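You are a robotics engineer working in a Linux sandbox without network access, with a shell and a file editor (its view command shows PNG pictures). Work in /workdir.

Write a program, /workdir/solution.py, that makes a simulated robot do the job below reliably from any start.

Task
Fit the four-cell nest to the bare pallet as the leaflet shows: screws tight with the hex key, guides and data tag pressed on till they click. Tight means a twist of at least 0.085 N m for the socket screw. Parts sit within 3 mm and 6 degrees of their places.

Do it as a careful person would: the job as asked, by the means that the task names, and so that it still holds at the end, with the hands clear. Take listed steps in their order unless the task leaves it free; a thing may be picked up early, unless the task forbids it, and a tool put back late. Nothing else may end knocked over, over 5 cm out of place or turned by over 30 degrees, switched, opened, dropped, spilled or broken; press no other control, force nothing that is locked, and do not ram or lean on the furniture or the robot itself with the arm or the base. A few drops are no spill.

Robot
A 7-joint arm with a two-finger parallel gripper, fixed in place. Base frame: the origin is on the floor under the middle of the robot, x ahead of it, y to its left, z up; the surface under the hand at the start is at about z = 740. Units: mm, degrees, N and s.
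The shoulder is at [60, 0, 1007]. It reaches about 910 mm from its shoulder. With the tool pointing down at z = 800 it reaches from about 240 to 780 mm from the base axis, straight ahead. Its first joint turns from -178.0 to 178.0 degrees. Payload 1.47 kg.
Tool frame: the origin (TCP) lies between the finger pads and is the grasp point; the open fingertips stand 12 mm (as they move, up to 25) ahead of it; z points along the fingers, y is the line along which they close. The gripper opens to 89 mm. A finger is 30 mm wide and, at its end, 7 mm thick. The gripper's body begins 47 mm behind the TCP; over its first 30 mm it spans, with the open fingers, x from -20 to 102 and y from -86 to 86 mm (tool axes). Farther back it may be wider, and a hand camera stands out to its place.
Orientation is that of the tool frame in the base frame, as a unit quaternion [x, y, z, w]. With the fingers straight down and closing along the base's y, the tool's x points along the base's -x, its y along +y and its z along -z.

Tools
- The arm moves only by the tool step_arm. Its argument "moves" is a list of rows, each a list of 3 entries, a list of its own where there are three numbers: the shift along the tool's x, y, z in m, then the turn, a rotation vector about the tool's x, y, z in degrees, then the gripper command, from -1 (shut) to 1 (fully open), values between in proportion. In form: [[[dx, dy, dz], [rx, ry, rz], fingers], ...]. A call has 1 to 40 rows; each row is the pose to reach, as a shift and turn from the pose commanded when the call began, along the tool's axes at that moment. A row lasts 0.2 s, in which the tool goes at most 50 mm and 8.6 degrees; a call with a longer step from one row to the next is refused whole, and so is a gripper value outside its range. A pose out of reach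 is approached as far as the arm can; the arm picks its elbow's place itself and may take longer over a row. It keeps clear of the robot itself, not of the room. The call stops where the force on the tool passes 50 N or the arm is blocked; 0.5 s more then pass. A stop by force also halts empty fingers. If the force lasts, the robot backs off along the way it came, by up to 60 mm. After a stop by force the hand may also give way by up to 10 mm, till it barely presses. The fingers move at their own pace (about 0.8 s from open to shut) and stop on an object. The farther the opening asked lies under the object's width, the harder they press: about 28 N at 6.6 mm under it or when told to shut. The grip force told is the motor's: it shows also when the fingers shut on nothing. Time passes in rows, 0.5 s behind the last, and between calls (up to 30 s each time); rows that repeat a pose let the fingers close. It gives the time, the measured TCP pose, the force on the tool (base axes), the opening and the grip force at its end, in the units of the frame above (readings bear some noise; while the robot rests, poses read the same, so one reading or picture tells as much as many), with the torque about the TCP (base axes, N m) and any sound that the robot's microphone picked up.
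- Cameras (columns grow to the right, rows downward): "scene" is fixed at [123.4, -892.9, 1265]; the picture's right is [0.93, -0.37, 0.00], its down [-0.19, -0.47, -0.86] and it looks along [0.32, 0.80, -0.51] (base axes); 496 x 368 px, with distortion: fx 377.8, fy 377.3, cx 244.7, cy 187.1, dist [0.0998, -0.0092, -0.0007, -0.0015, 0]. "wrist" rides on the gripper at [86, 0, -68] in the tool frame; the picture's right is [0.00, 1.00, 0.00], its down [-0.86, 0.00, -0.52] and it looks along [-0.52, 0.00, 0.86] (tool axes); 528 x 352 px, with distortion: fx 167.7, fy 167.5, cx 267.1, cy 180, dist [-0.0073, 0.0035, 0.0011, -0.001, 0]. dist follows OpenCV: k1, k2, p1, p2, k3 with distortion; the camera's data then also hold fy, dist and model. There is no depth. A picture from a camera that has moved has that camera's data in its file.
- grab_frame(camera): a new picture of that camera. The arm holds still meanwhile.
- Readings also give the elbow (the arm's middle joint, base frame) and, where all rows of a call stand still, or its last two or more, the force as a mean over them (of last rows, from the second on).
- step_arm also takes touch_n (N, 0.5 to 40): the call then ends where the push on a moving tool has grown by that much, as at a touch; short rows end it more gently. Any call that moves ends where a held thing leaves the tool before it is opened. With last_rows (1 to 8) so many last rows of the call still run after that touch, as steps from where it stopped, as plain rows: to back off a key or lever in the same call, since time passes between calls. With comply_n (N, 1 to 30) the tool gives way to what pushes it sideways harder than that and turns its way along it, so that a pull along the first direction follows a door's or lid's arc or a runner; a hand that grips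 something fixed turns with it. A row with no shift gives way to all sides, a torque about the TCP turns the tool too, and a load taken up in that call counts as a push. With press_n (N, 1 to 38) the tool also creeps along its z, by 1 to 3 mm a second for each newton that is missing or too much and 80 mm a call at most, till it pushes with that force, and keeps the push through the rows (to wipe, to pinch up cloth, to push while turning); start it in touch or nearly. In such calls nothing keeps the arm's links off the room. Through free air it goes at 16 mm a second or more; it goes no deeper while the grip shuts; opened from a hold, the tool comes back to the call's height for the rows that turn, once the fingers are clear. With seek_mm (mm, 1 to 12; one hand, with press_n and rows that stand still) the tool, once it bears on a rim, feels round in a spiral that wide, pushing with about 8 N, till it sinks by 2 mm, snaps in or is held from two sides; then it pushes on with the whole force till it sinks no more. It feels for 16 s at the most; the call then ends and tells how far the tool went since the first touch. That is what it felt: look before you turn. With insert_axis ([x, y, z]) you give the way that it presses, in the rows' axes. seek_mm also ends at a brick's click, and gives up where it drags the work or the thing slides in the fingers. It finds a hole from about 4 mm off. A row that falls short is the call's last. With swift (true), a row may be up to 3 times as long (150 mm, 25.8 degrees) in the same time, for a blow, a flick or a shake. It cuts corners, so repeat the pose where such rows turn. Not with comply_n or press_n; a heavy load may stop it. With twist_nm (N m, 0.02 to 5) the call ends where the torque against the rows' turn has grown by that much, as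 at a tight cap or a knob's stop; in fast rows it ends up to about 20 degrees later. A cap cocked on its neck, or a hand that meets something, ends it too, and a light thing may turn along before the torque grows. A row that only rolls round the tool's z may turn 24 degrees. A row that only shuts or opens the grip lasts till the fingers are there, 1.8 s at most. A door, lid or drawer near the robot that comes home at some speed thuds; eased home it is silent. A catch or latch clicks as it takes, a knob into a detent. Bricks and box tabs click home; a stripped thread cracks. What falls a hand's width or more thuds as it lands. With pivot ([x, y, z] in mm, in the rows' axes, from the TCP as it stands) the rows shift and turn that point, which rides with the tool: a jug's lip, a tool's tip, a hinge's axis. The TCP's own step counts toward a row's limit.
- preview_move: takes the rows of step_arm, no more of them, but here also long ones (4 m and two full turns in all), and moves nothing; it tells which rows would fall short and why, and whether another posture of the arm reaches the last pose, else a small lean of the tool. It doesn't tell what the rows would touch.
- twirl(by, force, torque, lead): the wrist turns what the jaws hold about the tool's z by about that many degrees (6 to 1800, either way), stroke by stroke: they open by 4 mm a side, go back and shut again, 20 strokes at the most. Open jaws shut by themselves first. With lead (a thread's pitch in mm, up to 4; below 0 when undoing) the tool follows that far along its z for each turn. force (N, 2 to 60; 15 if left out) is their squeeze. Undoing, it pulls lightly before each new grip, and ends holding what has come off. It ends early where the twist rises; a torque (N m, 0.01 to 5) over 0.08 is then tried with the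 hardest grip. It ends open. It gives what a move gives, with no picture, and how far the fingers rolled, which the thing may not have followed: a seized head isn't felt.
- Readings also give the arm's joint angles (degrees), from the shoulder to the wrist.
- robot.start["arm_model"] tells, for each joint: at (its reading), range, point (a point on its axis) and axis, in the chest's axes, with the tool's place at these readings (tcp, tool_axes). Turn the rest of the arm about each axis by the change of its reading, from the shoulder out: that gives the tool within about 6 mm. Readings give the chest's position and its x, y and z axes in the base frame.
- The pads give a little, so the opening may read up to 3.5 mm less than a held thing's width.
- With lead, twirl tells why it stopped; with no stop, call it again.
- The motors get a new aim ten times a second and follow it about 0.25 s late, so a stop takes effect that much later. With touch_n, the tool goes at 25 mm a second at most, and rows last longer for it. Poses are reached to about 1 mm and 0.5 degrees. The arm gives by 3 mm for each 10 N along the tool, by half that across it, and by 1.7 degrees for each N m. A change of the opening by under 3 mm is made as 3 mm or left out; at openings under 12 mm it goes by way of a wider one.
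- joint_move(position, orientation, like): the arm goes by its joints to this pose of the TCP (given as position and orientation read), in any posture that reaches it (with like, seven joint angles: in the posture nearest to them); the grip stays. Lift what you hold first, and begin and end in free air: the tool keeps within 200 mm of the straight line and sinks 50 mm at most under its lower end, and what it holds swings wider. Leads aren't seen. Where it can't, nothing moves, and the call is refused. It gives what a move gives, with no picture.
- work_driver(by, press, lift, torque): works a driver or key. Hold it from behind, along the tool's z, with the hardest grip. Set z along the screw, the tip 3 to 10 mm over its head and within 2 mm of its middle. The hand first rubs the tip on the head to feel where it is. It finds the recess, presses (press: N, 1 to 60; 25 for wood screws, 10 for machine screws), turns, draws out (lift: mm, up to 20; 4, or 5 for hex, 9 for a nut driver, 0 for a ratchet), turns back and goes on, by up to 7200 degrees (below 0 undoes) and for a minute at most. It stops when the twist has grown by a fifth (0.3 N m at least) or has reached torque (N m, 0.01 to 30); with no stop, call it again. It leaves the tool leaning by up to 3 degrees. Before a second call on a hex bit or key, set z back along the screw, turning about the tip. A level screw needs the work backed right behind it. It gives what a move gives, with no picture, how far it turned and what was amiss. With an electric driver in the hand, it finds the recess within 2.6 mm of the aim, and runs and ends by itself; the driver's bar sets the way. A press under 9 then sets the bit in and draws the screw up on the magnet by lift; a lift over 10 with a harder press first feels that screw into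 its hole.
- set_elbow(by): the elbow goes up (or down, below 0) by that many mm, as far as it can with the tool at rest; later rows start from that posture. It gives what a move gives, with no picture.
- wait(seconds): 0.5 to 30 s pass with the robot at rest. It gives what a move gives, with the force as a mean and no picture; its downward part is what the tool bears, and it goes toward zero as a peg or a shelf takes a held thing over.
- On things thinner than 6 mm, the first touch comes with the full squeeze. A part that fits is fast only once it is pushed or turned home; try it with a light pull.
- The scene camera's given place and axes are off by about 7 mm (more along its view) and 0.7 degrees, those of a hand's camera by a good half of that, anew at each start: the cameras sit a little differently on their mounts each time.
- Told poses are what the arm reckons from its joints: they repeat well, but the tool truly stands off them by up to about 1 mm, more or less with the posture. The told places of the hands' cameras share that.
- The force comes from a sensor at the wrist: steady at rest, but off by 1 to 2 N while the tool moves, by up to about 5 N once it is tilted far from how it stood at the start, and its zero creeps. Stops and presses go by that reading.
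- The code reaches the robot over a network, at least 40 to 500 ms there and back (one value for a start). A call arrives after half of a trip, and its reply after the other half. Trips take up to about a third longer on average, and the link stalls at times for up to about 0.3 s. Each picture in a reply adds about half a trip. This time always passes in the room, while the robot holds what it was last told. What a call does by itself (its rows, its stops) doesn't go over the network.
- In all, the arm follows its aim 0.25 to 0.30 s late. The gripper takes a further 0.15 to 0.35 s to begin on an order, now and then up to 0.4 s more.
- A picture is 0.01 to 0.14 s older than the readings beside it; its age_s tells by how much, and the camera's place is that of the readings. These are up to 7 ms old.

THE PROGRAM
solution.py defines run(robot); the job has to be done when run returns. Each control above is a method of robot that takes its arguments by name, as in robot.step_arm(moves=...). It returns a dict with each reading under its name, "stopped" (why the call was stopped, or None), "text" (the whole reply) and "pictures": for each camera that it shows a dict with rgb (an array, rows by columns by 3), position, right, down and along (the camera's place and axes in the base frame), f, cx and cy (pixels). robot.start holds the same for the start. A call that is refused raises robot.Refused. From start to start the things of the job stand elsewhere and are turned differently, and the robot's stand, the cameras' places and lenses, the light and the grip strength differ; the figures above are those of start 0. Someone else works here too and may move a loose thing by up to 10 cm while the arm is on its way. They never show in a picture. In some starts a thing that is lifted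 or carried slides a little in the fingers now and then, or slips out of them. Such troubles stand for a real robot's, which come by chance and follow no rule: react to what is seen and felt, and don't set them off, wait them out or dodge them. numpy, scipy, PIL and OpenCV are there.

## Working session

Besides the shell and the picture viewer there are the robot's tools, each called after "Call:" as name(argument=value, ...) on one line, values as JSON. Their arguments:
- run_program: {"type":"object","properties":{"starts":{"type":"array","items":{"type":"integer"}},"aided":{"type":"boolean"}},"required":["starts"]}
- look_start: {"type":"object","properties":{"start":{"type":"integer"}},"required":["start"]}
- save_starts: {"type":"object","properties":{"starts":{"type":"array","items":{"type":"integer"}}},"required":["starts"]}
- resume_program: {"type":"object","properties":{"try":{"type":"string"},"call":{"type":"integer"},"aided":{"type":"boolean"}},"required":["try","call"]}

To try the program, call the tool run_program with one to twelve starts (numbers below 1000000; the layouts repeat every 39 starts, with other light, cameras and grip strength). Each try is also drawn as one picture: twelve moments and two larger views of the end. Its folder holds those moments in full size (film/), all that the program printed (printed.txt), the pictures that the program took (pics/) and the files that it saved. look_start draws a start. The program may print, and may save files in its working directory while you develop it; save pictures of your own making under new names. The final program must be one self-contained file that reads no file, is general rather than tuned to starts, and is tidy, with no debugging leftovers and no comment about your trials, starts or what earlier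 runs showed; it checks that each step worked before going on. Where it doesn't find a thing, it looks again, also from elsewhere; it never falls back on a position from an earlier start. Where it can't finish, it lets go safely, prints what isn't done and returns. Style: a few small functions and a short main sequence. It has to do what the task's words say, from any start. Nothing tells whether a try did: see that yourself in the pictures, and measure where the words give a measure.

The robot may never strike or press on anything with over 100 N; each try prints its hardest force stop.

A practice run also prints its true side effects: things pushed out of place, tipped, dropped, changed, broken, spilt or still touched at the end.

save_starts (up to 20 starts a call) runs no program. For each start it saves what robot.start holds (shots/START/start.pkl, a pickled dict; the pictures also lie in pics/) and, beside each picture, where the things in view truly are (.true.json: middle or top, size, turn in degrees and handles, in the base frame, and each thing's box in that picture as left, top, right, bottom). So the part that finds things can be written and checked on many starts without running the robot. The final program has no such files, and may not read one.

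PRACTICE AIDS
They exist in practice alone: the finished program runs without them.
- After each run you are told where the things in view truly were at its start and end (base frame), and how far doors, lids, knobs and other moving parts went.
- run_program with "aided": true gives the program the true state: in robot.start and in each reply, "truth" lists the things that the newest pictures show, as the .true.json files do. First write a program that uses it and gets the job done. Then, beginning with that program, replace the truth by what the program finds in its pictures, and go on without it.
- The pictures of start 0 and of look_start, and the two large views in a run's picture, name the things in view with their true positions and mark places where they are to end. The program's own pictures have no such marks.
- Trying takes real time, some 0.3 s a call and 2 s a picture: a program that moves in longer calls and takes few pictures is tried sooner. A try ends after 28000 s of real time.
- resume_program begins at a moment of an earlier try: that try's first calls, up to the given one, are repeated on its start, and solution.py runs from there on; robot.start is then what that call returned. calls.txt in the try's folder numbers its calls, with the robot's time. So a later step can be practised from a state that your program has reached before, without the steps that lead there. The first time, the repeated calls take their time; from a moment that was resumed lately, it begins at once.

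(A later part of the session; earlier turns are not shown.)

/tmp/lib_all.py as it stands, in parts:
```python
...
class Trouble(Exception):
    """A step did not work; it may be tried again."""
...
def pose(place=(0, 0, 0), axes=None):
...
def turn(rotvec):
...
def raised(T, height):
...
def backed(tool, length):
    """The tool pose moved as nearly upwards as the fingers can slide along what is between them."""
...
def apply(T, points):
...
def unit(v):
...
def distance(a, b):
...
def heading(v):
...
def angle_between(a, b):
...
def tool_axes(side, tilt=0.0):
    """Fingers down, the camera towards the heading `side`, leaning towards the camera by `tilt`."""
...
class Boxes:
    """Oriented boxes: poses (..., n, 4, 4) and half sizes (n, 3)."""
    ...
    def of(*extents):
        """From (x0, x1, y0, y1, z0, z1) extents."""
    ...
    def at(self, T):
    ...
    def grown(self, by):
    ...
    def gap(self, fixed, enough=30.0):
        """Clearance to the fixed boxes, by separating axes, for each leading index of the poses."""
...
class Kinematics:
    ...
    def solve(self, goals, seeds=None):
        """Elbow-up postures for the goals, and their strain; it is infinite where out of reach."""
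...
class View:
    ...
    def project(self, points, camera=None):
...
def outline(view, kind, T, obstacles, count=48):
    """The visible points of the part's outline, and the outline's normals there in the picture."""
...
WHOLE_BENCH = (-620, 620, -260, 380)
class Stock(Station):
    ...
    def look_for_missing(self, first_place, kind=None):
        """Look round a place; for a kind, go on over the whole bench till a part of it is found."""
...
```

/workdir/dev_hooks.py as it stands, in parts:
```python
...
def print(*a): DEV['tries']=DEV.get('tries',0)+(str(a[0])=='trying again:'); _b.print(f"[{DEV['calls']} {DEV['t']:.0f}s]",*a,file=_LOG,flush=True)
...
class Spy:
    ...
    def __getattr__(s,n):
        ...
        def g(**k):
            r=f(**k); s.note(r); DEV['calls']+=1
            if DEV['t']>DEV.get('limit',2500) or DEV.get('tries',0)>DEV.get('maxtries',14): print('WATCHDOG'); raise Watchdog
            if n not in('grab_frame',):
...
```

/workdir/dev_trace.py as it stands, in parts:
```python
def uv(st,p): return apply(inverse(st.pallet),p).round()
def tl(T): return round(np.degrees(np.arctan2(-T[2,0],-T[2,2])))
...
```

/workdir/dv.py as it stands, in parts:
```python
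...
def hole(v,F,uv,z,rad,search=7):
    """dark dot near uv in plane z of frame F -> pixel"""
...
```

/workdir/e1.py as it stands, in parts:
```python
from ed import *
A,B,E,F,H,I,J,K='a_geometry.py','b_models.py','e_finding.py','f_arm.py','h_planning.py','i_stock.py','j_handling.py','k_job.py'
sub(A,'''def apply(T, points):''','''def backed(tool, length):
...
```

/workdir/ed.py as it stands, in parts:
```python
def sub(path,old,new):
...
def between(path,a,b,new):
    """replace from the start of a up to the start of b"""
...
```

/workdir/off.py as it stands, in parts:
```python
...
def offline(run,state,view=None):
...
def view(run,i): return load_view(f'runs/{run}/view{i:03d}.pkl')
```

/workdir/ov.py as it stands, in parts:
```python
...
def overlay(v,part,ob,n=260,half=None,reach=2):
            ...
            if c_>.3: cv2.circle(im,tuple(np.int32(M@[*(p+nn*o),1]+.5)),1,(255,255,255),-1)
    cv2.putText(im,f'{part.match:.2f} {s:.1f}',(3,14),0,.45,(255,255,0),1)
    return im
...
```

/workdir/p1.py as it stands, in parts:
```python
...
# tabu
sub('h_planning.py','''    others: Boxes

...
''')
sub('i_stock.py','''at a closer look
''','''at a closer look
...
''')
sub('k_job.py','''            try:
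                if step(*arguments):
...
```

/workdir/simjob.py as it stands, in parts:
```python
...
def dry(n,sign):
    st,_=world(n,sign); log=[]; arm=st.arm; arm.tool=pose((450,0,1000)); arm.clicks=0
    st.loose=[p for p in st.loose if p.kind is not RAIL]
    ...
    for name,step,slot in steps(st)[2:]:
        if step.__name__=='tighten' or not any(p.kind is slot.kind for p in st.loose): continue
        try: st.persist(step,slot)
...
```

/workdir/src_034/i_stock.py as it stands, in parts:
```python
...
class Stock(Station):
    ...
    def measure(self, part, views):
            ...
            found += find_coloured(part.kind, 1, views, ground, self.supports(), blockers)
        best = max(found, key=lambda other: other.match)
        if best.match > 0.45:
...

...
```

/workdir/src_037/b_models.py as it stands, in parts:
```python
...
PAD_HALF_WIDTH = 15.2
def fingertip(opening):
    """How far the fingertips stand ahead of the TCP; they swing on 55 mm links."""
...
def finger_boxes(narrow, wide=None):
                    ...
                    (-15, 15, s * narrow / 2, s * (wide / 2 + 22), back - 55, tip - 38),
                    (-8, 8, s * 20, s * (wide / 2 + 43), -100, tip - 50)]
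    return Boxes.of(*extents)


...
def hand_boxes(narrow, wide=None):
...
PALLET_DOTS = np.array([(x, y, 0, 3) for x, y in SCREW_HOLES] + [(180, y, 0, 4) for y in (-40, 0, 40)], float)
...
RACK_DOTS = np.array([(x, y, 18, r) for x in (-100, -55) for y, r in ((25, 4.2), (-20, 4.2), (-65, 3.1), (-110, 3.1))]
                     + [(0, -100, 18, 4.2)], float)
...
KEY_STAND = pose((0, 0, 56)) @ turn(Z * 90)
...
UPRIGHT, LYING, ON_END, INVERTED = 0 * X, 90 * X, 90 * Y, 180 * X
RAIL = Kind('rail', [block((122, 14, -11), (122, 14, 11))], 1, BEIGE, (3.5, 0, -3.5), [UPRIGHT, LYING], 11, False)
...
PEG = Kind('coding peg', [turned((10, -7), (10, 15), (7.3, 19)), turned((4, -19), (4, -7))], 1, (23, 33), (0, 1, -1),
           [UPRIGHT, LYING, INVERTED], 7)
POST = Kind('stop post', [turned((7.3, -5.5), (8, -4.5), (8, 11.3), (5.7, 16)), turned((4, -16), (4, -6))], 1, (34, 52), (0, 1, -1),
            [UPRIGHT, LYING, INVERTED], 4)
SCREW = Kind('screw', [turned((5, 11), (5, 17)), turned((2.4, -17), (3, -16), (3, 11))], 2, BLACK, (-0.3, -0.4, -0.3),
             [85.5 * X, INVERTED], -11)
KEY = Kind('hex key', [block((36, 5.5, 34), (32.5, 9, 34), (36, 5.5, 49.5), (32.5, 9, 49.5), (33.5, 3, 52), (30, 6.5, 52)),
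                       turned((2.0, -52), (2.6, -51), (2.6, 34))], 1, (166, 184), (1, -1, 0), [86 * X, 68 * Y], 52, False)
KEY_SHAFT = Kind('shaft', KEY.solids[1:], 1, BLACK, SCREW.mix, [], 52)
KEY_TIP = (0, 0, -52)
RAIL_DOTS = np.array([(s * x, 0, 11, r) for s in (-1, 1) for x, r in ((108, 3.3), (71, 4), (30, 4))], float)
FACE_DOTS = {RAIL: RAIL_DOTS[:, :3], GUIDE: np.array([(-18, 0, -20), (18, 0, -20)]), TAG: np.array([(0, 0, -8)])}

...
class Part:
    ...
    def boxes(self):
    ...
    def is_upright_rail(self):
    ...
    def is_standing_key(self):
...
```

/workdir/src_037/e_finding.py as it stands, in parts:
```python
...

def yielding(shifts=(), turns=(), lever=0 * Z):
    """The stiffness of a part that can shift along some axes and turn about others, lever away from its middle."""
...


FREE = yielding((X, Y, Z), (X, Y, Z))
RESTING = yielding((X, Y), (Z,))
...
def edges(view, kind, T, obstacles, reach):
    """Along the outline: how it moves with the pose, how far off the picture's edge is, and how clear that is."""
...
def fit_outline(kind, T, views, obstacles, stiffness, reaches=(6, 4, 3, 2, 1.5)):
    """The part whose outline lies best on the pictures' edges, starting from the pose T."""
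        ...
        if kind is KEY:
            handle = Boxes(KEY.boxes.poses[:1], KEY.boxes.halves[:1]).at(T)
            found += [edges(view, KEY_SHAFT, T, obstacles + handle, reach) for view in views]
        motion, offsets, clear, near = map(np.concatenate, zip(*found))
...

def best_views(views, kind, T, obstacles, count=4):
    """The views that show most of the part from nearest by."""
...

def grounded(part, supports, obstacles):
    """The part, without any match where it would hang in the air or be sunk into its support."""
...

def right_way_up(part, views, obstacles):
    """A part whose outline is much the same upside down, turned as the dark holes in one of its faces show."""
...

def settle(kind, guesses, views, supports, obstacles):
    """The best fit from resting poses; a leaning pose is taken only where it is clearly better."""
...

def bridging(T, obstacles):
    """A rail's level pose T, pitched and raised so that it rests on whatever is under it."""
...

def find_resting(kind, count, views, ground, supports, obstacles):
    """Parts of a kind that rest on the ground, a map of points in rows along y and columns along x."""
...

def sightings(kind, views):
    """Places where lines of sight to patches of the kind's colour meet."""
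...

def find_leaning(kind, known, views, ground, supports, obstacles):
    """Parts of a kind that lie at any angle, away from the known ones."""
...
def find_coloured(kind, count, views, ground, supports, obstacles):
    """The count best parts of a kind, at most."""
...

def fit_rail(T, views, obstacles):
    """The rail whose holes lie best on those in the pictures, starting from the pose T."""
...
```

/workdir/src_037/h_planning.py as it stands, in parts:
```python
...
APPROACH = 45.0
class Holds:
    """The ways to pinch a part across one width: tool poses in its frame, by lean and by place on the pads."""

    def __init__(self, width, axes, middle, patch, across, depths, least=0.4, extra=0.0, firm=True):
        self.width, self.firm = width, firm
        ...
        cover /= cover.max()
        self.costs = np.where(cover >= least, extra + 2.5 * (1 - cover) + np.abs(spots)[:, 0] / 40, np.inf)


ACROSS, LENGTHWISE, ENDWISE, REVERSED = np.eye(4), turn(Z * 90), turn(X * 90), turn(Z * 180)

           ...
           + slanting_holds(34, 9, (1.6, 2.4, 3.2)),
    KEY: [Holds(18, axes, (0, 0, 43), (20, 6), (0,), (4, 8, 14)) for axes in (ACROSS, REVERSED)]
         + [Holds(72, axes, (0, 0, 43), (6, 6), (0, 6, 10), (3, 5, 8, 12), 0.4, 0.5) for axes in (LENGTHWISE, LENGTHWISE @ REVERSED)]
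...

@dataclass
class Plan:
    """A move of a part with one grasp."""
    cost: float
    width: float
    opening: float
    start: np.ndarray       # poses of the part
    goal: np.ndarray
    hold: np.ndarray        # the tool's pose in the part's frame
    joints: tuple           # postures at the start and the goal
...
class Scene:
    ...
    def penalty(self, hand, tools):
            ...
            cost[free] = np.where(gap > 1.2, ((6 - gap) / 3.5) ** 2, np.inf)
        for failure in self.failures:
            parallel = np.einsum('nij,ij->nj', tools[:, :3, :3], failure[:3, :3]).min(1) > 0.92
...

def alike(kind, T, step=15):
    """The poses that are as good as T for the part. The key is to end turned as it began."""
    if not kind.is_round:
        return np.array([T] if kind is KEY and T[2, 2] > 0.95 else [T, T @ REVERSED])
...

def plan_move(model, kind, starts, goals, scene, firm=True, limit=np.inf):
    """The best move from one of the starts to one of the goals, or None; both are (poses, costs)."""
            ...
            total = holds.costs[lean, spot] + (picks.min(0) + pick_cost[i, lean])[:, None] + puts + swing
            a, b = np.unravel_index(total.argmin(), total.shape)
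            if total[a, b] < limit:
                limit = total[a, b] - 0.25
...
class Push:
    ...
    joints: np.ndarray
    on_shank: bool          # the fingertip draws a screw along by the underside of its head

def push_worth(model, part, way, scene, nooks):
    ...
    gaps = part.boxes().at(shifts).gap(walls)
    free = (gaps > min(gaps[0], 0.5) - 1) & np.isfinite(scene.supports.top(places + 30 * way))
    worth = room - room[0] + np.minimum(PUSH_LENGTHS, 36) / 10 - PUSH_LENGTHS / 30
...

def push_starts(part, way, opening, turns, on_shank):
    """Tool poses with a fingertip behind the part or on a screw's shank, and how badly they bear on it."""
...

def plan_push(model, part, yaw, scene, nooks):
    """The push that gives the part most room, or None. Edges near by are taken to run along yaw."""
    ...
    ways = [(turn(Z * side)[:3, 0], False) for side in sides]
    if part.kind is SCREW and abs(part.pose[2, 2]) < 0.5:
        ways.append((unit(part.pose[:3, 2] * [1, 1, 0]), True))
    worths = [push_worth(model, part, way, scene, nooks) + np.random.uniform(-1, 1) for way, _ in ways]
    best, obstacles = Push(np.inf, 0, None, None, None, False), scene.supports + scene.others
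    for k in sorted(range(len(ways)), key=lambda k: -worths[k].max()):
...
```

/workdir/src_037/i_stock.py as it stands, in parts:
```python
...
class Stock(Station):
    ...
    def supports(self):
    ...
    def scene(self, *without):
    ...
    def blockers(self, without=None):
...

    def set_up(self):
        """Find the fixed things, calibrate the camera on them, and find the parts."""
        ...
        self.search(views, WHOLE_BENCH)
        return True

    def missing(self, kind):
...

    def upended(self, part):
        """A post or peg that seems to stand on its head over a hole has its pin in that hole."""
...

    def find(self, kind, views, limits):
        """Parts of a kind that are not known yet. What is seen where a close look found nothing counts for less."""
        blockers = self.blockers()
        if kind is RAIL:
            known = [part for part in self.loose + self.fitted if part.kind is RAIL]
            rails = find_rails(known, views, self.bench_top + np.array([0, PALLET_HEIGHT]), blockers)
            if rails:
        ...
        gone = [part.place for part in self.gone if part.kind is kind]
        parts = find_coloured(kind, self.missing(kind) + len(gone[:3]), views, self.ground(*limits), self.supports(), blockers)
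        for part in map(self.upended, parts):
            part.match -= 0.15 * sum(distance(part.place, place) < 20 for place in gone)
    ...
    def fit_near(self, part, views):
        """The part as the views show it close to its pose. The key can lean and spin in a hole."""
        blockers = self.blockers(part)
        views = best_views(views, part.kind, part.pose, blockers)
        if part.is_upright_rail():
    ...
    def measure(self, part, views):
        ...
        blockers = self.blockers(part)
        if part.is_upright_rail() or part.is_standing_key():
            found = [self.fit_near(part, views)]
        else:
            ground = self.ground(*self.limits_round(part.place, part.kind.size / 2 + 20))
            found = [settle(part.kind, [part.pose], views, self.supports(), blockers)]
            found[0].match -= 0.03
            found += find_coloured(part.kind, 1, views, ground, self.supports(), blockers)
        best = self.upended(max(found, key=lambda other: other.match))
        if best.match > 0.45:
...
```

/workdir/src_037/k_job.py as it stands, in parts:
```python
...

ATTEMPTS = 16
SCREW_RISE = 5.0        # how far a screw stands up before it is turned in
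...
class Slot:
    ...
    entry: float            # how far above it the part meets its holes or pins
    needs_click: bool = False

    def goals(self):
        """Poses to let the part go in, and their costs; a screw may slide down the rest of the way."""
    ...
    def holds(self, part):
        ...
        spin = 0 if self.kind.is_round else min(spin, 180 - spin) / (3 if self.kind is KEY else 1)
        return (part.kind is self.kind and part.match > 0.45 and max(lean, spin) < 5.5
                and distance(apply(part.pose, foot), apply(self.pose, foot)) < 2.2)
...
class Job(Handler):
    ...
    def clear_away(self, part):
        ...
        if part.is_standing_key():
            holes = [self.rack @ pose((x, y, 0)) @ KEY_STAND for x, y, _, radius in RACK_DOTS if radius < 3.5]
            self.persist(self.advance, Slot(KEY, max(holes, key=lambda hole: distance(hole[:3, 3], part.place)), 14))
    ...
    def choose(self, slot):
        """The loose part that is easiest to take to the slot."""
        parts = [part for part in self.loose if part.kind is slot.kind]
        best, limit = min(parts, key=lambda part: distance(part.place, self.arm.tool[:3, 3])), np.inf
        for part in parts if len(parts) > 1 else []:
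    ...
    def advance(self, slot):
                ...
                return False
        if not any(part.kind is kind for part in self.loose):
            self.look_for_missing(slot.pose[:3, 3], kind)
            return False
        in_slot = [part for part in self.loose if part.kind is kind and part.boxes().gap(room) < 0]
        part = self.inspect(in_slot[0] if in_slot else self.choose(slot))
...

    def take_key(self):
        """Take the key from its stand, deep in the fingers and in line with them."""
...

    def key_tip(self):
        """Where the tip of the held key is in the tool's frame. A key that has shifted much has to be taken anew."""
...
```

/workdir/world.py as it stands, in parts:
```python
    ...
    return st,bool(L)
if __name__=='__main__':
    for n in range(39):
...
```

View /workdir/v/a.png

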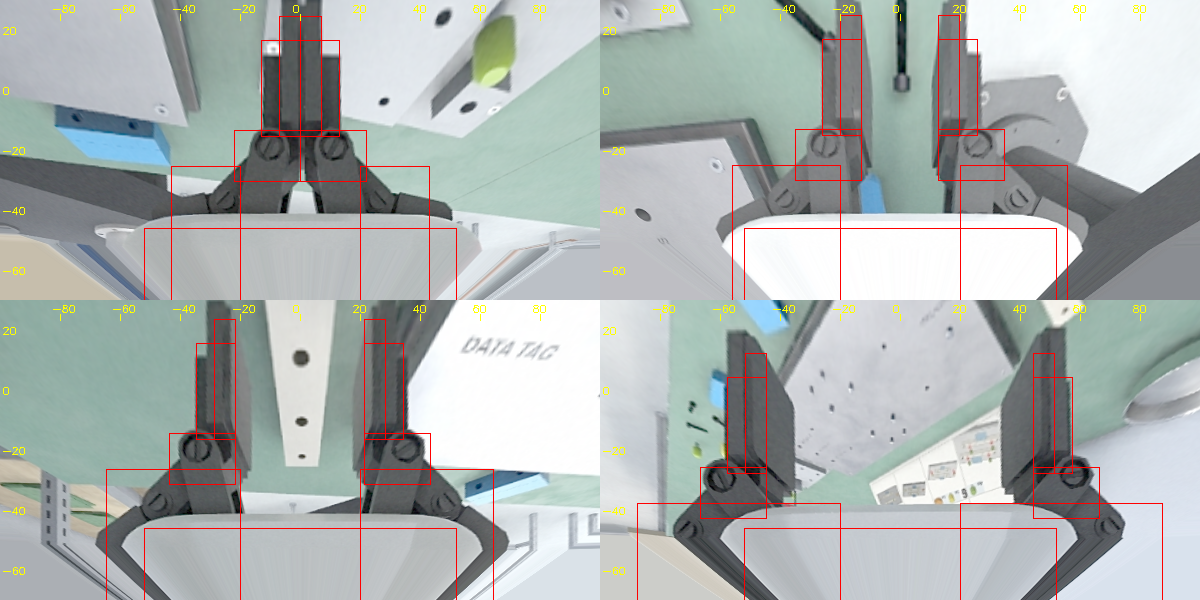

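```bash
cd /workdir && cat > p2.py <<'E'
from ed import *
import re
sub('b_models.py',"(-8, 8, s * 20, s * (wide / 2 + 43), -100, tip - 50)]","(-9, 9, s * 20, s * min(wide / 2 + 54, 88), -100, tip - 51)]")
sub('b_models.py',"[86 * X, 68 * Y], 52, False)","[86 * X, 68 * Y, INVERTED], 52, False)")

# ---- Site
sub('e_finding.py','''def yielding(''','''@dataclass
class Site:
    """What parts can lie on, be hidden by and stand in."""
    supports: Boxes
    blockers: Boxes
    holes: np.ndarray       # the middles of their rims


def yielding(''')
between('e_finding.py','def grounded(','def right_way_up','''def grounded(part, site):
    """The part, without any match where it would hang in the air or be sunk into its support."""
    kind, T = part.kind, part.pose
    if kind in (POST, PEG) and T[2, 2] < -0.95:     # over a hole, it only seems to stand on its head
        T = next((pose((*T[:2, 3], hole[2] + kind.seat)) for hole in site.holes if distance(hole[:2], T[:2, 3]) < 2.5), T)
    foot = apply(T, (0, 0, kind.points[:, 2].min()))
    in_hole = T[2, 2] > 0.85 and distance(site.holes[:, :2], foot[:2]).min() < 6
    points = apply(T, kind.solids[0] if in_hole else kind.points)
    sunk = (site.supports.grown([-2.5, -2.5, 0]).top(points) - points[:, 2]).max()
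    slack = 4.0 * (kind is KEY)
    possible = sunk < 2.5 + slack and kind.boxes.at(T).gap(site.blockers) < 3.5 + slack
    return Part(kind, raised(T, max(0.0, sunk - slack)), part.match * possible)


''')
between('e_finding.py','def settle(','def bridging','''def settle(kind, guesses, views, site):
    """The best fit from resting poses; a leaning pose is taken only where it is clearly better."""
    views = best_views(views, kind, guesses[0], site.blockers)
    fits = sorted((fit_outline(kind, T, views, site.blockers, RESTING) for T in guesses), key=lambda part: -part.match)
    if fits[0].match > 0.3 and len(views) > 1:
        for part in fits[:2]:
            fits.append(fit_outline(kind, part.pose, views, site.blockers, FREE, (4, 3, 2, 1.5, 1.5)))
            fits[-1].match -= 0.06
    return right_way_up(max((grounded(part, site) for part in fits), key=lambda part: part.match), views, site.blockers)


''')
s=open('src/e_finding.py').read()
for a,b in (('def find_resting','def sightings'),('def find_leaning','def fit_rail')):
    i,j=s.index(a),s.index(b); t=s[i:j]
    t=t.replace('supports, obstacles','site').replace('obstacles','site.blockers').replace('supports.top','site.supports.top')
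    s=s[:i]+t+s[j:]
open('src/e_finding.py','w').write(s)
between('i_stock.py','    def upended(self','    def find(self','')
sub('i_stock.py',"map(self.upended, parts)","parts")
sub('i_stock.py',"best = self.upended(max(found, key=lambda other: other.match))","best = max(found, key=lambda other: other.match)")
sub('i_stock.py','''    def set_up(self):''','''    def site(self, without=None):
        patterns = [(self.pallet, PALLET_DOTS), (self.rack, RACK_DOTS), (self.rack, np.array([(0, 0, 40)]))]
        patterns += [(part.pose, RAIL_DOTS) for part in self.fitted if part.kind is RAIL]
        return Site(self.supports(), self.blockers(without), np.vstack([apply(frame, dots[:, :3]) for frame, dots in patterns]))

    def set_up(self):''')
sub('i_stock.py','''        blockers = self.blockers()
        if kind is RAIL:''','''        if kind is RAIL:''')
sub('i_stock.py',"PALLET_HEIGHT]), blockers)","PALLET_HEIGHT]), self.blockers())")
sub('i_stock.py',"self.ground(*limits), self.supports(), blockers)","self.ground(*limits), self.site())")
between('i_stock.py',"        blockers = self.blockers(part)\n        if part.is_upright_rail() or","        best = max(found","""        if part.is_upright_rail() or part.is_standing_key():
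            found = [self.fit_near(part, views)]
        else:
            site, ground = self.site(part), self.ground(*self.limits_round(part.place, part.kind.size / 2 + 20))
            found = [settle(part.kind, [part.pose], views, site)]
            found[0].match -= 0.03
            found += find_coloured(part.kind, 1, views, ground, site)
""")

# ---- holds
sub('h_planning.py',"extra=0.0, firm=True):","extra=0.0, firm=True, clear_of=None):")
sub('h_planning.py','''np.abs(spots)[:, 0] / 40, np.inf)
''','''np.abs(spots)[:, 0] / 40, np.inf)
        if clear_of is not None:
            self.costs[hand_boxes(width).at(self.poses).gap(clear_of, 3.0) < 3] = np.inf
''')
between('h_planning.py',"    KEY: [Holds(18","\n\n@dataclass\nclass Plan","""    KEY: [Holds(18, axes, (0, 0, 43), (20, 6), (0,), (4, 8, 14), clear_of=SHAFT_END) for axes in (ACROSS, REVERSED)]
         + [Holds(72, axes, (0, 0, 43), (6, 6), (0, 6, 10), (3, 5, 8, 12), 0.4, 0.5, clear_of=SHAFT_END)
            for axes in (LENGTHWISE, LENGTHWISE @ REVERSED)]
         + [Holds(18, axes, (x, 0, 43), (10, 6), (0,), (2, 5), 0.4, 2.0, False, SHAFT_END)
            for axes in (ENDWISE, ENDWISE @ REVERSED) for x in (-22, 22)]
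         + [Holds(5.5, axes, (0, 0, -22), (0, 10), (0,), (2, 8), 0.4, 4.0, False, KEY_HANDLE) for axes in (ACROSS, LENGTHWISE)]}
""")
sub('b_models.py',"KEY_TIP = (0, 0, -52)\n","KEY_TIP = (0, 0, -52)\nKEY_HANDLE, SHAFT_END = Boxes.of((-36, 36, -9, 9, 34, 52)), Boxes.of((-3, 3, -3, 3, -52, 10))\n")
sub('e_finding.py','''            handle = Boxes(KEY.boxes.poses[:1], KEY.boxes.halves[:1]).at(T)
            found += [edges(view, KEY_SHAFT, T, obstacles + handle, reach) for view in views]''','''            found += [edges(view, KEY_SHAFT, T, obstacles + KEY_HANDLE.at(T), reach) for view in views]''')

# ---- tabu and exact reach
between('h_planning.py',"        for failure in self.failures:","\n\ndef alike","""        failed = np.zeros(len(tools))
        for failure in self.failures:
            parallel = np.einsum('nij,ij->nj', tools[:, :3, :3], failure[:3, :3]).min(1) > 0.92
            failed += parallel & (distance(tools[:, :3, 3], failure[:3, 3]) < 40)
        return np.where(failed < 3, cost + 3 * failed, np.inf)
""")
sub('h_planning.py','''def plan_move(''','''def out_of_reach(model, tools, joints):
    """Zero where the arm reaches the tool poses and the poses above them, else infinite."""
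    strain = model.solve([tools, backed(tools, APPROACH), raised(tools, APPROACH)], np.tile(joints, (3, 1)))[1]
    return np.where(np.isfinite(strain.reshape(3, -1).max(0)), 0, np.inf)


def plan_move(''')
sub('h_planning.py','''            a, b = np.unravel_index(total.argmin(), total.shape)
''','''            if total.min() < limit:
                total += out_of_reach(model, starts[i] @ hold, pick_joints[i, lean])[:, None]
                total += out_of_reach(model, goals[k] @ hold, put_joints[k, lean])
            a, b = np.unravel_index(total.argmin(), total.shape)
''')

# ---- pushes
sub('h_planning.py',"    on_shank: bool          # the fingertip draws a screw along by the underside of its head","    on_top: bool            # the fingertip rests on a lying pin and drags it lengthwise")
between('h_planning.py',"def push_starts(","def plan_push(",'''def push_starts(part, way, opening, turns, on_top):
    """Tool poses with a fingertip behind the part or on top of it, and how badly they bear on it."""
    points, bulk = apply(part.pose, part.kind.points), apply(part.pose, part.kind.solids[0])
    fingers = np.array(list(itertools.product(np.linspace(-1, 1, 7) * PAD_HALF_WIDTH,
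                                              np.outer((-1, 1), (opening / 2, opening / 2 + 7)).ravel(),
                                              fingertip(opening) - np.arange(0, 20, 2.5))))
    aside = np.cross(Z, way)
    bottom, top = points[:, 2].min(), points[:, 2].max()
    heights = {bottom + 1.2: 0}
    if on_top:
        heights = {top: 1}
    elif part.kind is SCREW and part.pose[2, 2] < -0.85:
        heights = {top - 7: 0}
    elif part.kind is SCREW and bulk[:, 2].min() > bottom + 2:
        heights[bulk[:, 2].min() + 1.2] = 0.5
    elif part.kind is not SCREW and top - bottom < 24:
        heights[top - 4] = 3
    aim = bulk.mean(0) if on_top else (part.place + bulk.mean(0)) / 2
    poses, costs = [], []
    for T, height in itertools.product(turns, heights):
        tip = apply(T, fingers)
        lowest = tip[:, 2].min()
        across, along = (tip[tip[:, 2] < lowest + rise] @ axis for axis, rise in
                         zip((aside, way), (0.5, 0.5) if on_top else (5, 9)))
        backs = np.linspace(along.min(), along.max(), 7)[1:-1] if on_top else [along.max() + 2.5 - ((points - aim) @ way).min()]
        for offset, back in itertools.product(np.linspace(across.min() + 1, across.max() - 1, 5), backs):
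            poses.append(pose((*(aim - offset * aside - back * way)[:2], height - lowest)) @ T)
            costs.append(heights[height] + 8 / (2 + max(0, min(offset - across.min(), across.max() - offset))))
    return np.array(poses), np.array(costs)


''')
sub('h_planning.py','''    if part.kind is SCREW and abs(part.pose[2, 2]) < 0.5:
        ways.append((unit(part.pose[:3, 2] * [1, 1, 0]), True))''','''    if part.kind in (SCREW, POST, PEG) and abs(part.pose[2, 2]) < 0.5:
        ways += [(unit(part.pose[:3, 2] * [s, s, 0]), True) for s in (-1, 1)]''')
s=open('src/h_planning.py').read().replace('on_shank','on_top'); open('src/h_planning.py','w').write(s)
s=open('src/j_handling.py').read().replace('on_shank','on_top'); open('src/j_handling.py','w').write(s)
for f in ('dev_trace.py','simjob.py'):
    s=open(f).read().replace('on_shank','on_top'); open(f,'w').write(s)

# ---- key places
sub('k_job.py','''    needs_click: bool = False
''','''    needs_click: bool = False
    play: float = 5.5       # by how much the part may lean
''')
sub('k_job.py',"max(lean, spin) < 5.5","max(lean, spin) < self.play")
between('k_job.py',"            holes = [self.rack @ pose((x, y, 0))","            return True\n        part = self.inspect(part)","""            self.fit(max(self.key_holes(), key=lambda hole: distance(hole.pose[:3, 3], part.place)))
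""")
between('k_job.py',"    def take_key(self)","    def key_tip(self)",'''    def key_holes(self):
        """The small holes of the rack, in which the key can stand for a while."""
        return [Slot(KEY, self.rack @ pose((x, y, 0)) @ KEY_STAND, 14, play=12) for x, y, _, radius in RACK_DOTS if radius < 3.5]

    def plan_driving(self, key, start, goal):
        """The plan to take the key deep in the fingers and in line with them."""
        leans = np.array([0 * X, 2 * X, -2 * X, 2 * Y, -2 * Y] * 2)
        holds = np.array([pose((0, 0, KEY_TIP[2] + KEY_REACH)) @ tool_axes(side) @ turn(lean)
                          for side, lean in zip(np.repeat((0, 180), 5), leans)])
        joints, strain = self.arm.model.solve(raised(start @ holds, APPROACH))
        costs = strain + distance(leans, 0) + self.scene(key).penalty(hand_boxes(18, 33), start @ holds)
        i = costs.argmin()
        return Plan(costs[i], 18, 33, start, goal, holds[i], (joints[i], joints[i]), True)

    def take_key(self):
        """Take the key for driving: from its stand or, where that is too far off, by way of a nearer hole."""
        key = next((part for part in self.loose if part.kind is KEY), None)
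        places = [self.key_stand()] + self.key_holes()
        place = min(places, key=lambda slot: self.plan_driving(key, slot.pose, slot.pose).cost
                    + 2 * (slot is not places[0]) + 3 * (key is None or not slot.holds(key)))
        if key is None or not place.holds(key):
            self.fit(place)
        key = self.inspect(next(part for part in self.loose if part.kind is KEY))
        if not place.holds(key):
            raise Trouble('the key does not stand in its place')
        self.take(key, self.plan_driving(key, key.pose, place.pose))
        self.taken_by.start = place.pose

''')
E
python3 p2.py && ./build.sh dev_trace.py exp_full.py && sed -n '/^def find_resting/,/^def sightings/p;/^def find_leaning/,/^def fit_rail/p' src/e_finding.py | grep -n "site" ; python3 t21.py | tail -12; python3 t20.py
```

```text
2289 solution.py
1:def find_resting(kind, count, views, ground, site):
4:    share = agreement(kind, views, ground + Z * (4 if kind is SCREW else 13), site.blockers)
19:            guesses += [bridging(guess, site.blockers)] if kind is RAIL else [guess, reverse][:len(poses)]
20:        part = settle(kind, guesses, views, site)
32:def find_leaning(kind, known, views, ground, site):
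36:    places = places[np.abs(places[:, 2] - site.supports.top(places) - 45) < 50]
37:    places = places[agreement(kind, views, places[None], site.blockers)[0] > 0.6] if len(places) else places
42:                    if view.shows(place[None] + 3 * Z, site.blockers)[0]][:3]
44:                found.append((place, near, *attitudes(kind, place, near, site.blockers)))
50:        fits = [fit_outline(kind, T, near, site.blockers, FREE, (8, 6, 4, 3, 2, 1.5)) for T in guesses[:7]]
51:        parts += [right_way_up(grounded(Part(kind, part.pose, part.match - 0.1), site), near, site.blockers) for part in fits]
55:def find_coloured(kind, count, views, ground, site):
57:    parts = find_resting(kind, count, views, ground, site)
60:        parts += find_leaning(kind, sure, views, ground, site)
270.0 [-inf -inf   1.   1.   2.   2.   2.   2.   2.   2.   2.   1.   1.]
292.5 [-inf -inf -inf -inf -inf -inf -inf -inf -inf -inf -inf -inf -inf]
315.0 [-inf -inf -inf -inf -inf -inf -inf -inf -inf -inf -inf -inf -inf]
337.5 [-inf -inf -inf -inf -inf -inf -inf -inf -inf -inf -inf -inf -inf]
shank [-inf -inf -inf -inf -inf -inf -inf -inf -inf -inf -inf -inf -inf]
Push(cost=np.float64(-7.475074417195098), opening=0, start=array([[  0.71,   0.71,   0.  , 557.02],
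       [  0.71,  -0.71,   0.  , 196.8 ],
       [  0.  ,   0.  ,  -1.  , 780.34],
       [  0.  ,   0.  ,   0.  ,   1.  ]]), end=array([[  0.71,   0.71,   0.  , 567.46],
       [  0.71,  -0.71,   0.  , 234.38],
       [  0.  ,   0.  ,  -1.  , 780.34],
       [  0.  ,   0.  ,   0.  ,   1.  ]]), joints=array([ 21.62,  22.47,   0.  , 112.16,   0.  ,  45.37, -23.42]), on_top=True)
037_start33 [ 161. -178.  -26.] 1.093244879003523 12 [316.38 179.61 768.32] [ 31.77   3.34   0.21 150.3    8.6   37.47  18.7 ]
[[ 32.38   2.21   0.13 151.56   8.81  37.32  19.04]
 [ 32.35  -0.05   0.03 151.38   8.32  39.74  19.52]
 [ 32.3   -2.75  -0.06 151.     7.78  42.79  20.07]
 [ 32.23  -5.78  -0.14 150.35   7.24  46.45  20.65]] [0.28 0.27 0.25 0.22] [0. 0. 0. 0.] [285.21 286.12 287.98 291.22]
037_start27 [433.  26. -23.] 3.354998371057312 0 [  95.33 -707.05  770.17] [ -86.54   62.6    -0.06   53.22   -0.36   63.87 -128.15]
[[ -86.99   64.25   -0.06   50.09   -0.36   65.35 -128.61]
 [ -86.99   63.28   -0.06   49.87   -0.35   66.54 -128.61]
 [ -86.98   62.21   -0.06   49.34   -0.35   68.14 -128.62]
 [ -86.98   61.14   -0.06   48.31   -0.35   70.23 -128.64]] [1.02 1.03 1.04 1.08] [0. 0. 0. 0.] [630.74 631.04 631.72 633.02]Traceback (most recent call last):
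  File "/workdir/t20.py", line 14, in <module>
    dbg('037_start27','state136',39,SCREW,(464,87),(108,-45))
    ~~~^^^^^^^^^^^^^^^^^^^^^^^^^^^^^^^^^^^^^^^^^^^^^^^^^^^^^^
  File "/workdir/t20.py", line 7, in dbg
    tool=pl.start@pl.hold
         ^^^^^^^^
AttributeError: 'NoneType' object has no attribute 'start'
```

```bash
cd /workdir && cat > p3.py <<'E'
from ed import *
between('k_job.py',"        key = next((part for part in self.loose if part.kind is KEY), None)\n        places","        if not place.holds(key):\n            raise",'''        places = [self.key_stand()] + self.key_holes()
        key = self.choose(places[0])
        place = min(places, key=lambda slot: self.plan_driving(key, slot.pose, slot.pose).cost
                    + 2 * (slot is not places[0]) + 3 * (not slot.holds(key)))
        if not place.holds(key):
            self.fit(place)
        key = self.inspect(self.choose(place))
''')
sub('k_job.py','''        parts = [part for part in self.loose if part.kind is slot.kind]
''','''        if not any(part.kind is slot.kind for part in self.loose):
            self.look_for_missing(slot.pose[:3, 3], slot.kind)
        parts = [part for part in self.loose if part.kind is slot.kind]
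        if not parts:
            raise Trouble(f'no {slot.kind.name} is to be seen')
''')
sub('k_job.py','''        if not any(part.kind is kind for part in self.loose):
            self.look_for_missing(slot.pose[:3, 3], kind)
            return False
''','')
sub('/workdir/simjob.py',"    st,_=world(n,sign); log=[]","""    F=[f for f in sorted(glob.glob('runs/03[1-9]_start*/state.pkl')+glob.glob('runs/0[4-9]*_start*/state.pkl')) if int(f.split('start')[1].split('/')[0])%39==n]
    if F and sign==0: st=offline(F[-1].split('/')[1],'state'); st.arm.joints=np.array([0,10,0,110,0,60,0.])
    else: st,_=world(n,sign or 1)
    log=[]""")
sub('/workdir/simjob.py',"""        if step.__name__=='tighten' or not""","""        if step.__name__=='tighten' and arm.load is None:
            st.take_key(); log.append(f"keyfrom{uv(st,st.last[0].place)[:2].astype(int).tolist()}c{st.last[1].cost:.1f}")
            st.loose.append(Part(KEY,st.taken_by.start)); arm.load=None; st.take_key=lambda:0; step=None; st.done=1
        if step is None or step.__name__=='tighten' or not""")
sub('/workdir/simjob.py',"if step.__name__=='tighten' and arm.load is None:","if step.__name__=='tighten' and not hasattr(st,'done'):")
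E
python3 p3.py && ./build.sh dev_trace.py exp_full.py && cat > t22.py <<'E'
from off import *
st=offline('037_start30','state198',56)
st.loose=[p for p in st.loose if p.kind is not KEY]
for idx in ([52,53,54],[55,56],[60,61,62],[74,75],[76,77]):
    V=[view('037_start30',i) for i in idx]; t=time.time()
    d=pickle.load(open(f'runs/037_start30/view{idx[-1]:03d}.pkl','rb'))
    P=st.find(KEY,V,WHOLE_BENCH if len(idx)>2 else st.limits_round(np.array([340,-310,750]),220))
    print(idx,[(t['centre'],t['yaw'],t['tilt']) for t in d['truth'] if t['name']=='hex key'],[(p.place,round(heading(p.pose[:3,0])),round(angle_between(p.pose[:3,2],Z)),round(p.match,2)) for p in P],round(time.time()-t))
    for p in P:
        st.loose.append(p); slot=st.key_stand(); t=time.time()
        pl=st.plan(p,slot.goals()); stg=pl or st.plan_staging(p,slot)
        print('   direct' if pl else '   staged', stg and (round(stg.cost,1),stg.width,tl(stg.start@stg.hold),tl(stg.goal@stg.hold),round(angle_between(stg.goal[:3,2],Z))),round(time.time()-t)); st.loose.remove(p)
E
python3 t22.py
```

```text
2290 solution.py
[52, 53, 54] [([359.0, -280.0, 793.0], 11.0, 165)] [(array([ 358.05, -278.94,  793.98]), 11, 165, np.float64(0.55))] 4
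   staged (np.float64(10.3), 5.5, -68, 44, 68) 2
[55, 56] [([359.0, -280.0, 793.0], 11.0, 165)] [(array([ 357.94, -279.11,  795.06]), 11, 165, np.float64(0.62))] 2
   staged (np.float64(3.8), 72, 15, -64, 86) 2
[60, 61, 62] [([369.0, -290.0, 792.0], 7.0, 180)] [(array([ 368.12, -289.17,  791.84]), 7, 180, np.float64(0.69))] 2
   staged (np.float64(7.7), 5.5, -68, 44, 68) 2
[74, 75] [([324.0, -353.0, 752.0], 14.0, 91)] [(array([ 321.79, -353.36,  749.49]), -168, 85, np.float64(0.49))] 3
   staged None 3
[76, 77] [([324.0, -353.0, 752.0], 14.0, 91)] [(array([ 325.3 , -353.22,  751.25]), -166, 83, np.float64(0.46))] 2
   staged (np.float64(5.2), 18, 21, 22, 86) 4
```

```bash
cd /workdir && cat > t23.py <<'E'
from off import *
def overlay(v,part,ob,n=330,half=None,reach=2):
    half=half or part.kind.size*0.75+6
    c=v.project(part.place); s=max(distance(v.project(part.place+a),c) for a in(X,Y,Z)); h=half*s; k=n/(2*h)
    M=np.array([[k,0,n/2-k*c[0]],[0,k,n/2-k*c[1]]])
    im=cv2.warpAffine(v.rgb,M,(n,n),flags=cv2.INTER_CUBIC)
    for kind in [part.kind]+[KEY_SHAFT]*(part.kind is KEY):
      pts,nr=outline(v,kind,part.pose,ob)
      if len(pts)>=12:
        _,off,cl,_=edges(v,kind,part.pose,ob,reach); px=v.project(pts)
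        for p,nn,o,c_ in zip(px,nr,off,cl):
            cv2.circle(im,tuple(np.int32(M@[*p,1]+.5)),1,(0,255,255),-1)
            if c_>.3: cv2.circle(im,tuple(np.int32(M@[*(p+nn*o),1]+.5)),1,(255,255,255),-1)
    cv2.putText(im,f'{part.match:.2f} {s:.1f}',(3,14),0,.45,(255,255,0),1)
    return im
if __name__=='__main__':
  st=offline('037_start30','state198',56)
  st.loose=[p for p in st.loose if p.kind is not KEY]; ims=[]
  for idx in ([55,56],[74,75],[76,77]):
    V=[view('037_start30',i) for i in idx]
    P=st.find(KEY,V,st.limits_round(np.array([340,-310,750]),220))
    ims+=[overlay(v,P[0],st.blockers()) for v in V]
  sheet(ims,3)
E
python3 t23.py
```

```text
(no output)
```

View /workdir/v/a.png

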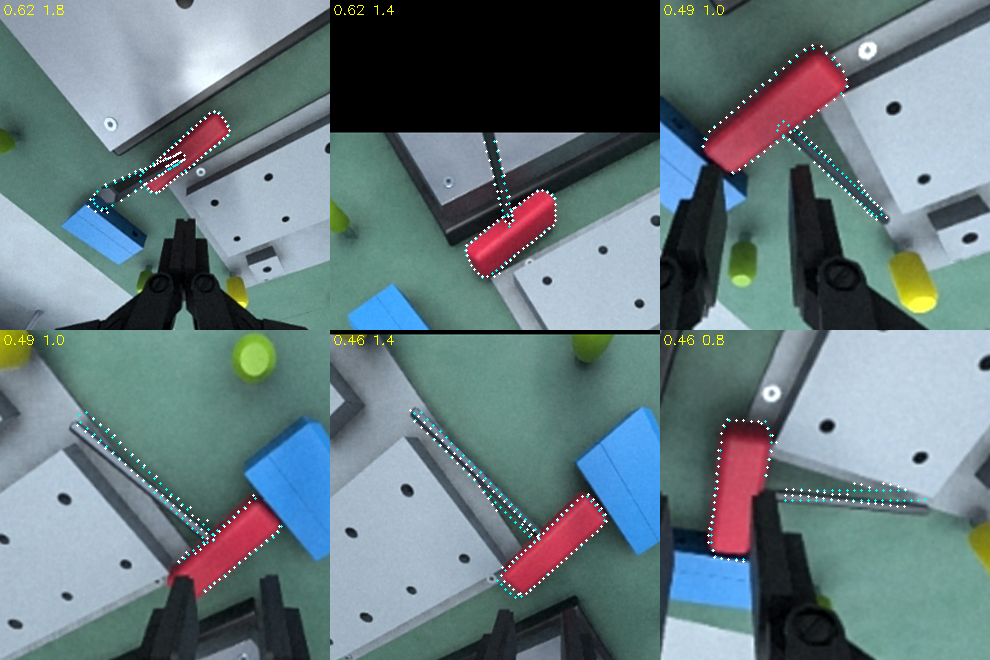

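```bash
cd /workdir && cat > p4.py <<'E'
from ed import *
sub('e_finding.py','''    slack = 4.0 * (kind is KEY)
''','''    slack, allowance = (4.0, 0.12) if kind is KEY else (0, 0)       # the key's thin shaft shines, and fits less well
''')
sub('e_finding.py',"part.match * possible)","(part.match + allowance) * possible)")
E
python3 p4.py && ./build.sh dev_trace.py exp_full.py && cat lib.py | head -20; (python3 simjob.py "list(range(0,39,2))" "[0]" > sj_a.txt 2>&1 & python3 simjob.py "list(range(1,39,2))" "[0]" > sj_b.txt 2>&1; wait) ; cat sj_a.txt sj_b.txt | sort -n | cut -c1-260
```

```text
2290 solution.py
import glob
exec(compile(''.join(open(f).read() for f in sorted(glob.glob('/workdir/src/[a-y]_*.py'))),'/tmp/lib_all.py','exec'))
open('/tmp/lib_all.py','w').write(''.join(open(f).read() for f in sorted(glob.glob('/workdir/src/[a-y]_*.py'))))
import pickle, json, time
np.set_printoptions(precision=2,suppress=True,linewidth=170)
def save(n,rgb): cv2.imwrite(n,np.clip(rgb,0,255).astype(np.uint8)[...,::-1])

def load_view(path,mount=None,correction=None):
    d=pickle.load(open(path,'rb'))
    v=View.__new__(View); v.rgb=d['rgb'].astype(np.float32); v.told=v.camera=d['told']; v.focal=d['focal']; v.centre=d['centre']; v.distortion=d['distortion']; v.opening=d['opening']; v.images={}; v.smooth=cv2.GaussianBlur(v.rgb,(0,0),0.55)
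    v.read_tool=d['read_tool']; v.truth=d['truth']; v.path=path; v.call=d['call']
    return v.locate(d['mount'] if mount is None else mount, d['correction'] if correction is None else correction)
def load_run(run):
    S=pickle.load(open(f'{run}/state.pkl','rb'))
    V=[load_view(p,S['mount'],S['correction']) for p in sorted(glob.glob(f'{run}/view*.pkl'))]
    return S,V
Still running in the background as job /tmp/bash_jobs.1000/96cb53b18c27 (pid 9471).
```

```bash
cd /workdir; cat sj_a.txt sj_b.txt | sort -n | cut -c1-330
```

```text
0 0 60 PUSH:screw[221, 237][-29, -69] stage:screw[234, -180]w10c0 stage:screw[422, 0]w34c6 keyfrom[390, 30]c0.4 stage:guide[1, -182]w64c5 stage:guide[-253, -175]w64c2 6
1 0 44 stage:screw[373, 192]w10c4 KEYMOVE hard:screw[433, 45]c7 keyfrom[290, -80]c0.0 KEYMOVE stage:guide[356, -200]w64c3 stage:guide[217, -184]w64c4 7
2 0 55 stage:screw[253, 85]w34c6 stage:screw[341, 145]w10c0 stage:screw[362, 89]w10c2 stage:screw[459, 41]w30c9 keyfrom[390, 30]c0.0 stage:guide[63, -203]w64c2 6
3 0 50 stage:screw[336, 90]w10c4 stage:screw[219, -194]w10c1 stage:screw[306, -112]w34c4 keyfrom[390, 30]c0.0 stage:guide[-40, -178]w64c2 stage:guide[-205, -176]w64c3 6
4 0 38 stage:screw[359, -66]w10c0 keyfrom[390, 30]c0.0 2
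5 0 34 stage:screw[301, 92]w10c0 stage:screw[282, 227]w10c2 stage:screw[438, 23]w10c2 keyfrom[390, 30]c0.0 stage:guide[71, -214]w64c3 stage:guide[-211, -172]w64c3 6
6 0 70 PUSH:screw[242, -10][0, 39] PUSH:screw[242, 26][0, 57] PUSH:screw[242, 80][36, 51]s stage:screw[256, 100]w10c0 keyfrom[390, 30]c0.0 stage:guide[126, -172]w64c3 stage:guide[-78, -174]w64c4 7
7 0 42 stage:screw[119, -162]w10c1 stage:screw[424, 159]w10c1 stage:screw[474, -87]w10c0 keyfrom[390, 30]c0.0 stage:guide[234, -198]w64c3 stage:guide[52, -164]w64c1 6
8 0 43 stage:screw[79, 152]w10c4 stage:screw[384, -38]w10c1 stage:screw[456, -3]w10c3 keyfrom[390, 30]c1.1 stage:guide[342, -171]w64c3 5
9 0 42 stage:screw[276, -189]w10c1 keyfrom[390, 30]c0.0 stage:guide[152, -190]w64c3 stage: post[479, -81]w16c3 4
10 0 45 stage:screw[252, -79]w10c2 stage:screw[69, -162]w10c1 stage:screw[309, 218]w10c0 keyfrom[390, 30]c0.0 stage:guide[169, -175]w64c2 stage:guide[-52, -180]w64c5 6
11 0 115 stage:screw[253, -65]w10c2 stage:screw[277, 132]w10c0 PUSH:screw[358, -32][4, -21]s PUSH:screw[360, -39][14, -74]s PUSH:screw[365, -67][14, -74]s keyfrom[390, 30]c0.0 stage:guide[-106, -179]w64c2 7
12 0 91 PUSH:screw[235, -46][8, -26]s PUSH:screw[238, -55][6, -20]s PUSH:screw[240, -62][0, 39] PUSH:screw[240, -26][0, 39] PUSH:screw[240, 10][4, -14]s PUSH:screw[241, 6][0, 39] PUSH:screw[241, 42][0, 39] PUSH:screw[241, 78][0, 45] stage:screw[241, 120]w10c3 keyfrom[390, 30]c0.0 stage:guide[74, -177]w64c3 stage:guide[-51, -182]
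13 0 46 stage:screw[244, -93]w35c9 keyfrom[390, 30]c0.0 stage:guide[72, -212]w64c2 3
14 0 43 stage:screw[289, -115]w10c5 KEYMOVE stage:screw[419, 46]w10c1 keyfrom[290, -80]c0.1 KEYMOVE stage:guide[15, -197]w64c3 stage:guide[-81, -170]w64c2 7
15 0 60 stage:screw[454, -101]w10c2 stage:screw[240, 0]w10c2 PUSH:screw[362, -53][0, -75] stage:screw[362, -125]w10c1 stage:screw[497, -34]w10c0 keyfrom[390, 30]c0.0 6
16 0 37 stage:screw[281, 94]w10c2 stage:screw[157, -192]w10c1 stage:screw[460, 7]w10c2 keyfrom[390, 30]c0.0 stage:guide[363, -178]w64c3 stage:guide[-217, -188]w64c4 6
17 0 43 stage:screw[259, -120]w25c9 stage:screw[323, 90]w10c4 keyfrom[390, 30]c0.4 stage:guide[273, -227]w64c3 4
18 0 40 stage:guide[357, -180]w64c1 stage:screw[336, -124]w34c6 stage:screw[479, -32]w10c0 keyfrom[390, 30]c0.0 stage:guide[400, -185]w64c3 stage:guide[273, -211]w64c4 6
19 0 35 stage:screw[195, -182]w10c2 stage:screw[465, -3]w10c0 keyfrom[390, 30]c0.0 3
20 0 80 PUSH:screw[252, -93][-5, -57]s stage:screw[250, -115]w34c5 stage:screw[405, -42]w25c9 keyfrom[390, 30]c0.0 stage:guide[116, -180]w64c2 stage:guide[16, -177]w64c5 stage:g peg[457, -54]w20c3 7
21 0 156 stage:screw[212, -164]w10c0 PUSH:screw[365, 11][3, -39]s PUSH:screw[366, -3][2, -27]s PUSH:screw[367, -13][1, -15]s PUSH:screw[367, -18][1, -15]s PUSH:screw[368, -23][0, -75] keyfrom[391, 30]c0.0 stage:guide[94, -232]w64c2 stage: post[299, -136]w16c0 9
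22 0 43 stage:screw[289, 91]w10c4 stage:screw[376, -105]w10c2 keyfrom[390, 30]c0.0 stage:guide[159, -178]w64c5 stage:guide[-24, -167]w64c2 5
23 0 25 stage:screw[279, -190]w10c0 keyfrom[390, 30]c1.2 stage:guide[119, -206]w64c4 stage:guide[5, -196]w64c1 4
24 0 35 stage:screw[255, -88]w30c11 stage:screw[437, 53]w10c1 keyfrom[390, 30]c0.0 stage: post[272, 95]w16c0 4
25 0 33 stage:screw[504, -65]w10c0 keyfrom[390, 30]c0.0 stage:guide[105, -182]w64c4 3
26 0 77 PUSH:screw[267, -53][0, -75] stage:screw[267, -125]w10c5 stage:screw[418, 68]w34c10 keyfrom[390, 30]c0.0 stage:guide[5, -235]w64c2 stage:guide[-63, -161]w64c2 6
27 0 51 stage:screw[433, 26]w10c3 KEYMOVE keyfrom[290, -80]c0.0 KEYMOVE stage:guide[-98, -192]w40c4 stage:guide[-186, -182]w64c4 6
28 0 40 stage:screw[277, 175]w10c1 keyfrom[390, 30]c0.0 stage:g peg[466, 83]w20c1 3
29 0 254 PUSH:screw[361, -70][10, 38]s PUSH:screw[364, -56][7, 26]s PUSH:screw[367, -47][5, 20]s PUSH:screw[369, -40][4, 15]s PUSH:screw[370, -35][0, 33] PUSH:screw[370, -5][-11, 11] PUSH:screw[361, 3][0, 21] PUSH:screw[361, 21][0, 15] PUSH:screw[361, 33][0, 15] PUSH:screw[361, 45][4, 15]s PUSH:screw[363, 50][17, 67]s stage:scre
30 0 43 stage:screw[-69, -188]w10c2 KEYMOVE stage:screw[379, 88]w10c3 keyfrom[290, -80]c0.0 KEYMOVE stage:guide[55, -187]w64c4 6
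31 0 35 PUSH:screw[257, -21][-17, 54]s hard:screw[250, -1]c7 keyfrom[390, 30]c0.0 stage:guide[154, -176]w64c4 stage:guide[-34, -178]w64c4 5
32 0 29 keyfrom[390, 30]c0.0 stage:guide[119, -178]w64c2 2
33 0 72 stage:screw[258, 210]w35c9 stage:screw[92, -216]w10c1 stage:screw[161, -178]w10c1 keyfrom[390, 30]c0.0 stage:guide[260, -212]w64c1 stage:guide[91, -162]w64c1 PUSH:g peg[372, -22][75, 0] stage:g peg[444, -22]w20c0 8
34 0 39 stage:screw[161, 144]w35c9 stage:screw[310, 114]w10c2 KEYMOVE keyfrom[290, -35]c0.0 KEYMOVE stage:guide[173, -198]w64c3 stage: post[461, -58]w22c14 7
35 0 44 stage:screw[57, 172]w34c5 stage:screw[225, -191]w10c1 keyfrom[390, 30]c0.0 stage:guide[46, -193]w64c4 4
36 no truth list index out of range
37 no truth list index out of range
38 0 128 PUSH:screw[370, -28][-2, 15]s PUSH:screw[369, -23][0, 15] PUSH:screw[369, -11][-6, 14] PUSH:screw[365, 0][0, 27] PUSH:screw[365, 24][0, 33] PUSH:screw[365, 54][-7, 69]s keyfrom[390, 30]c0.0 stage: post[255, -74]w16c0 8
```

```bash
cd /workdir && sed -i 's/^ATTEMPTS = 16/ATTEMPTS = 30/' src/k_job.py && sed -i "s/DEV.get('limit',2500)/DEV.get('limit',2900)/" dev_hooks.py && ./build.sh dev_trace.py exp_full.py
```

```text
2290 solution.py
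```

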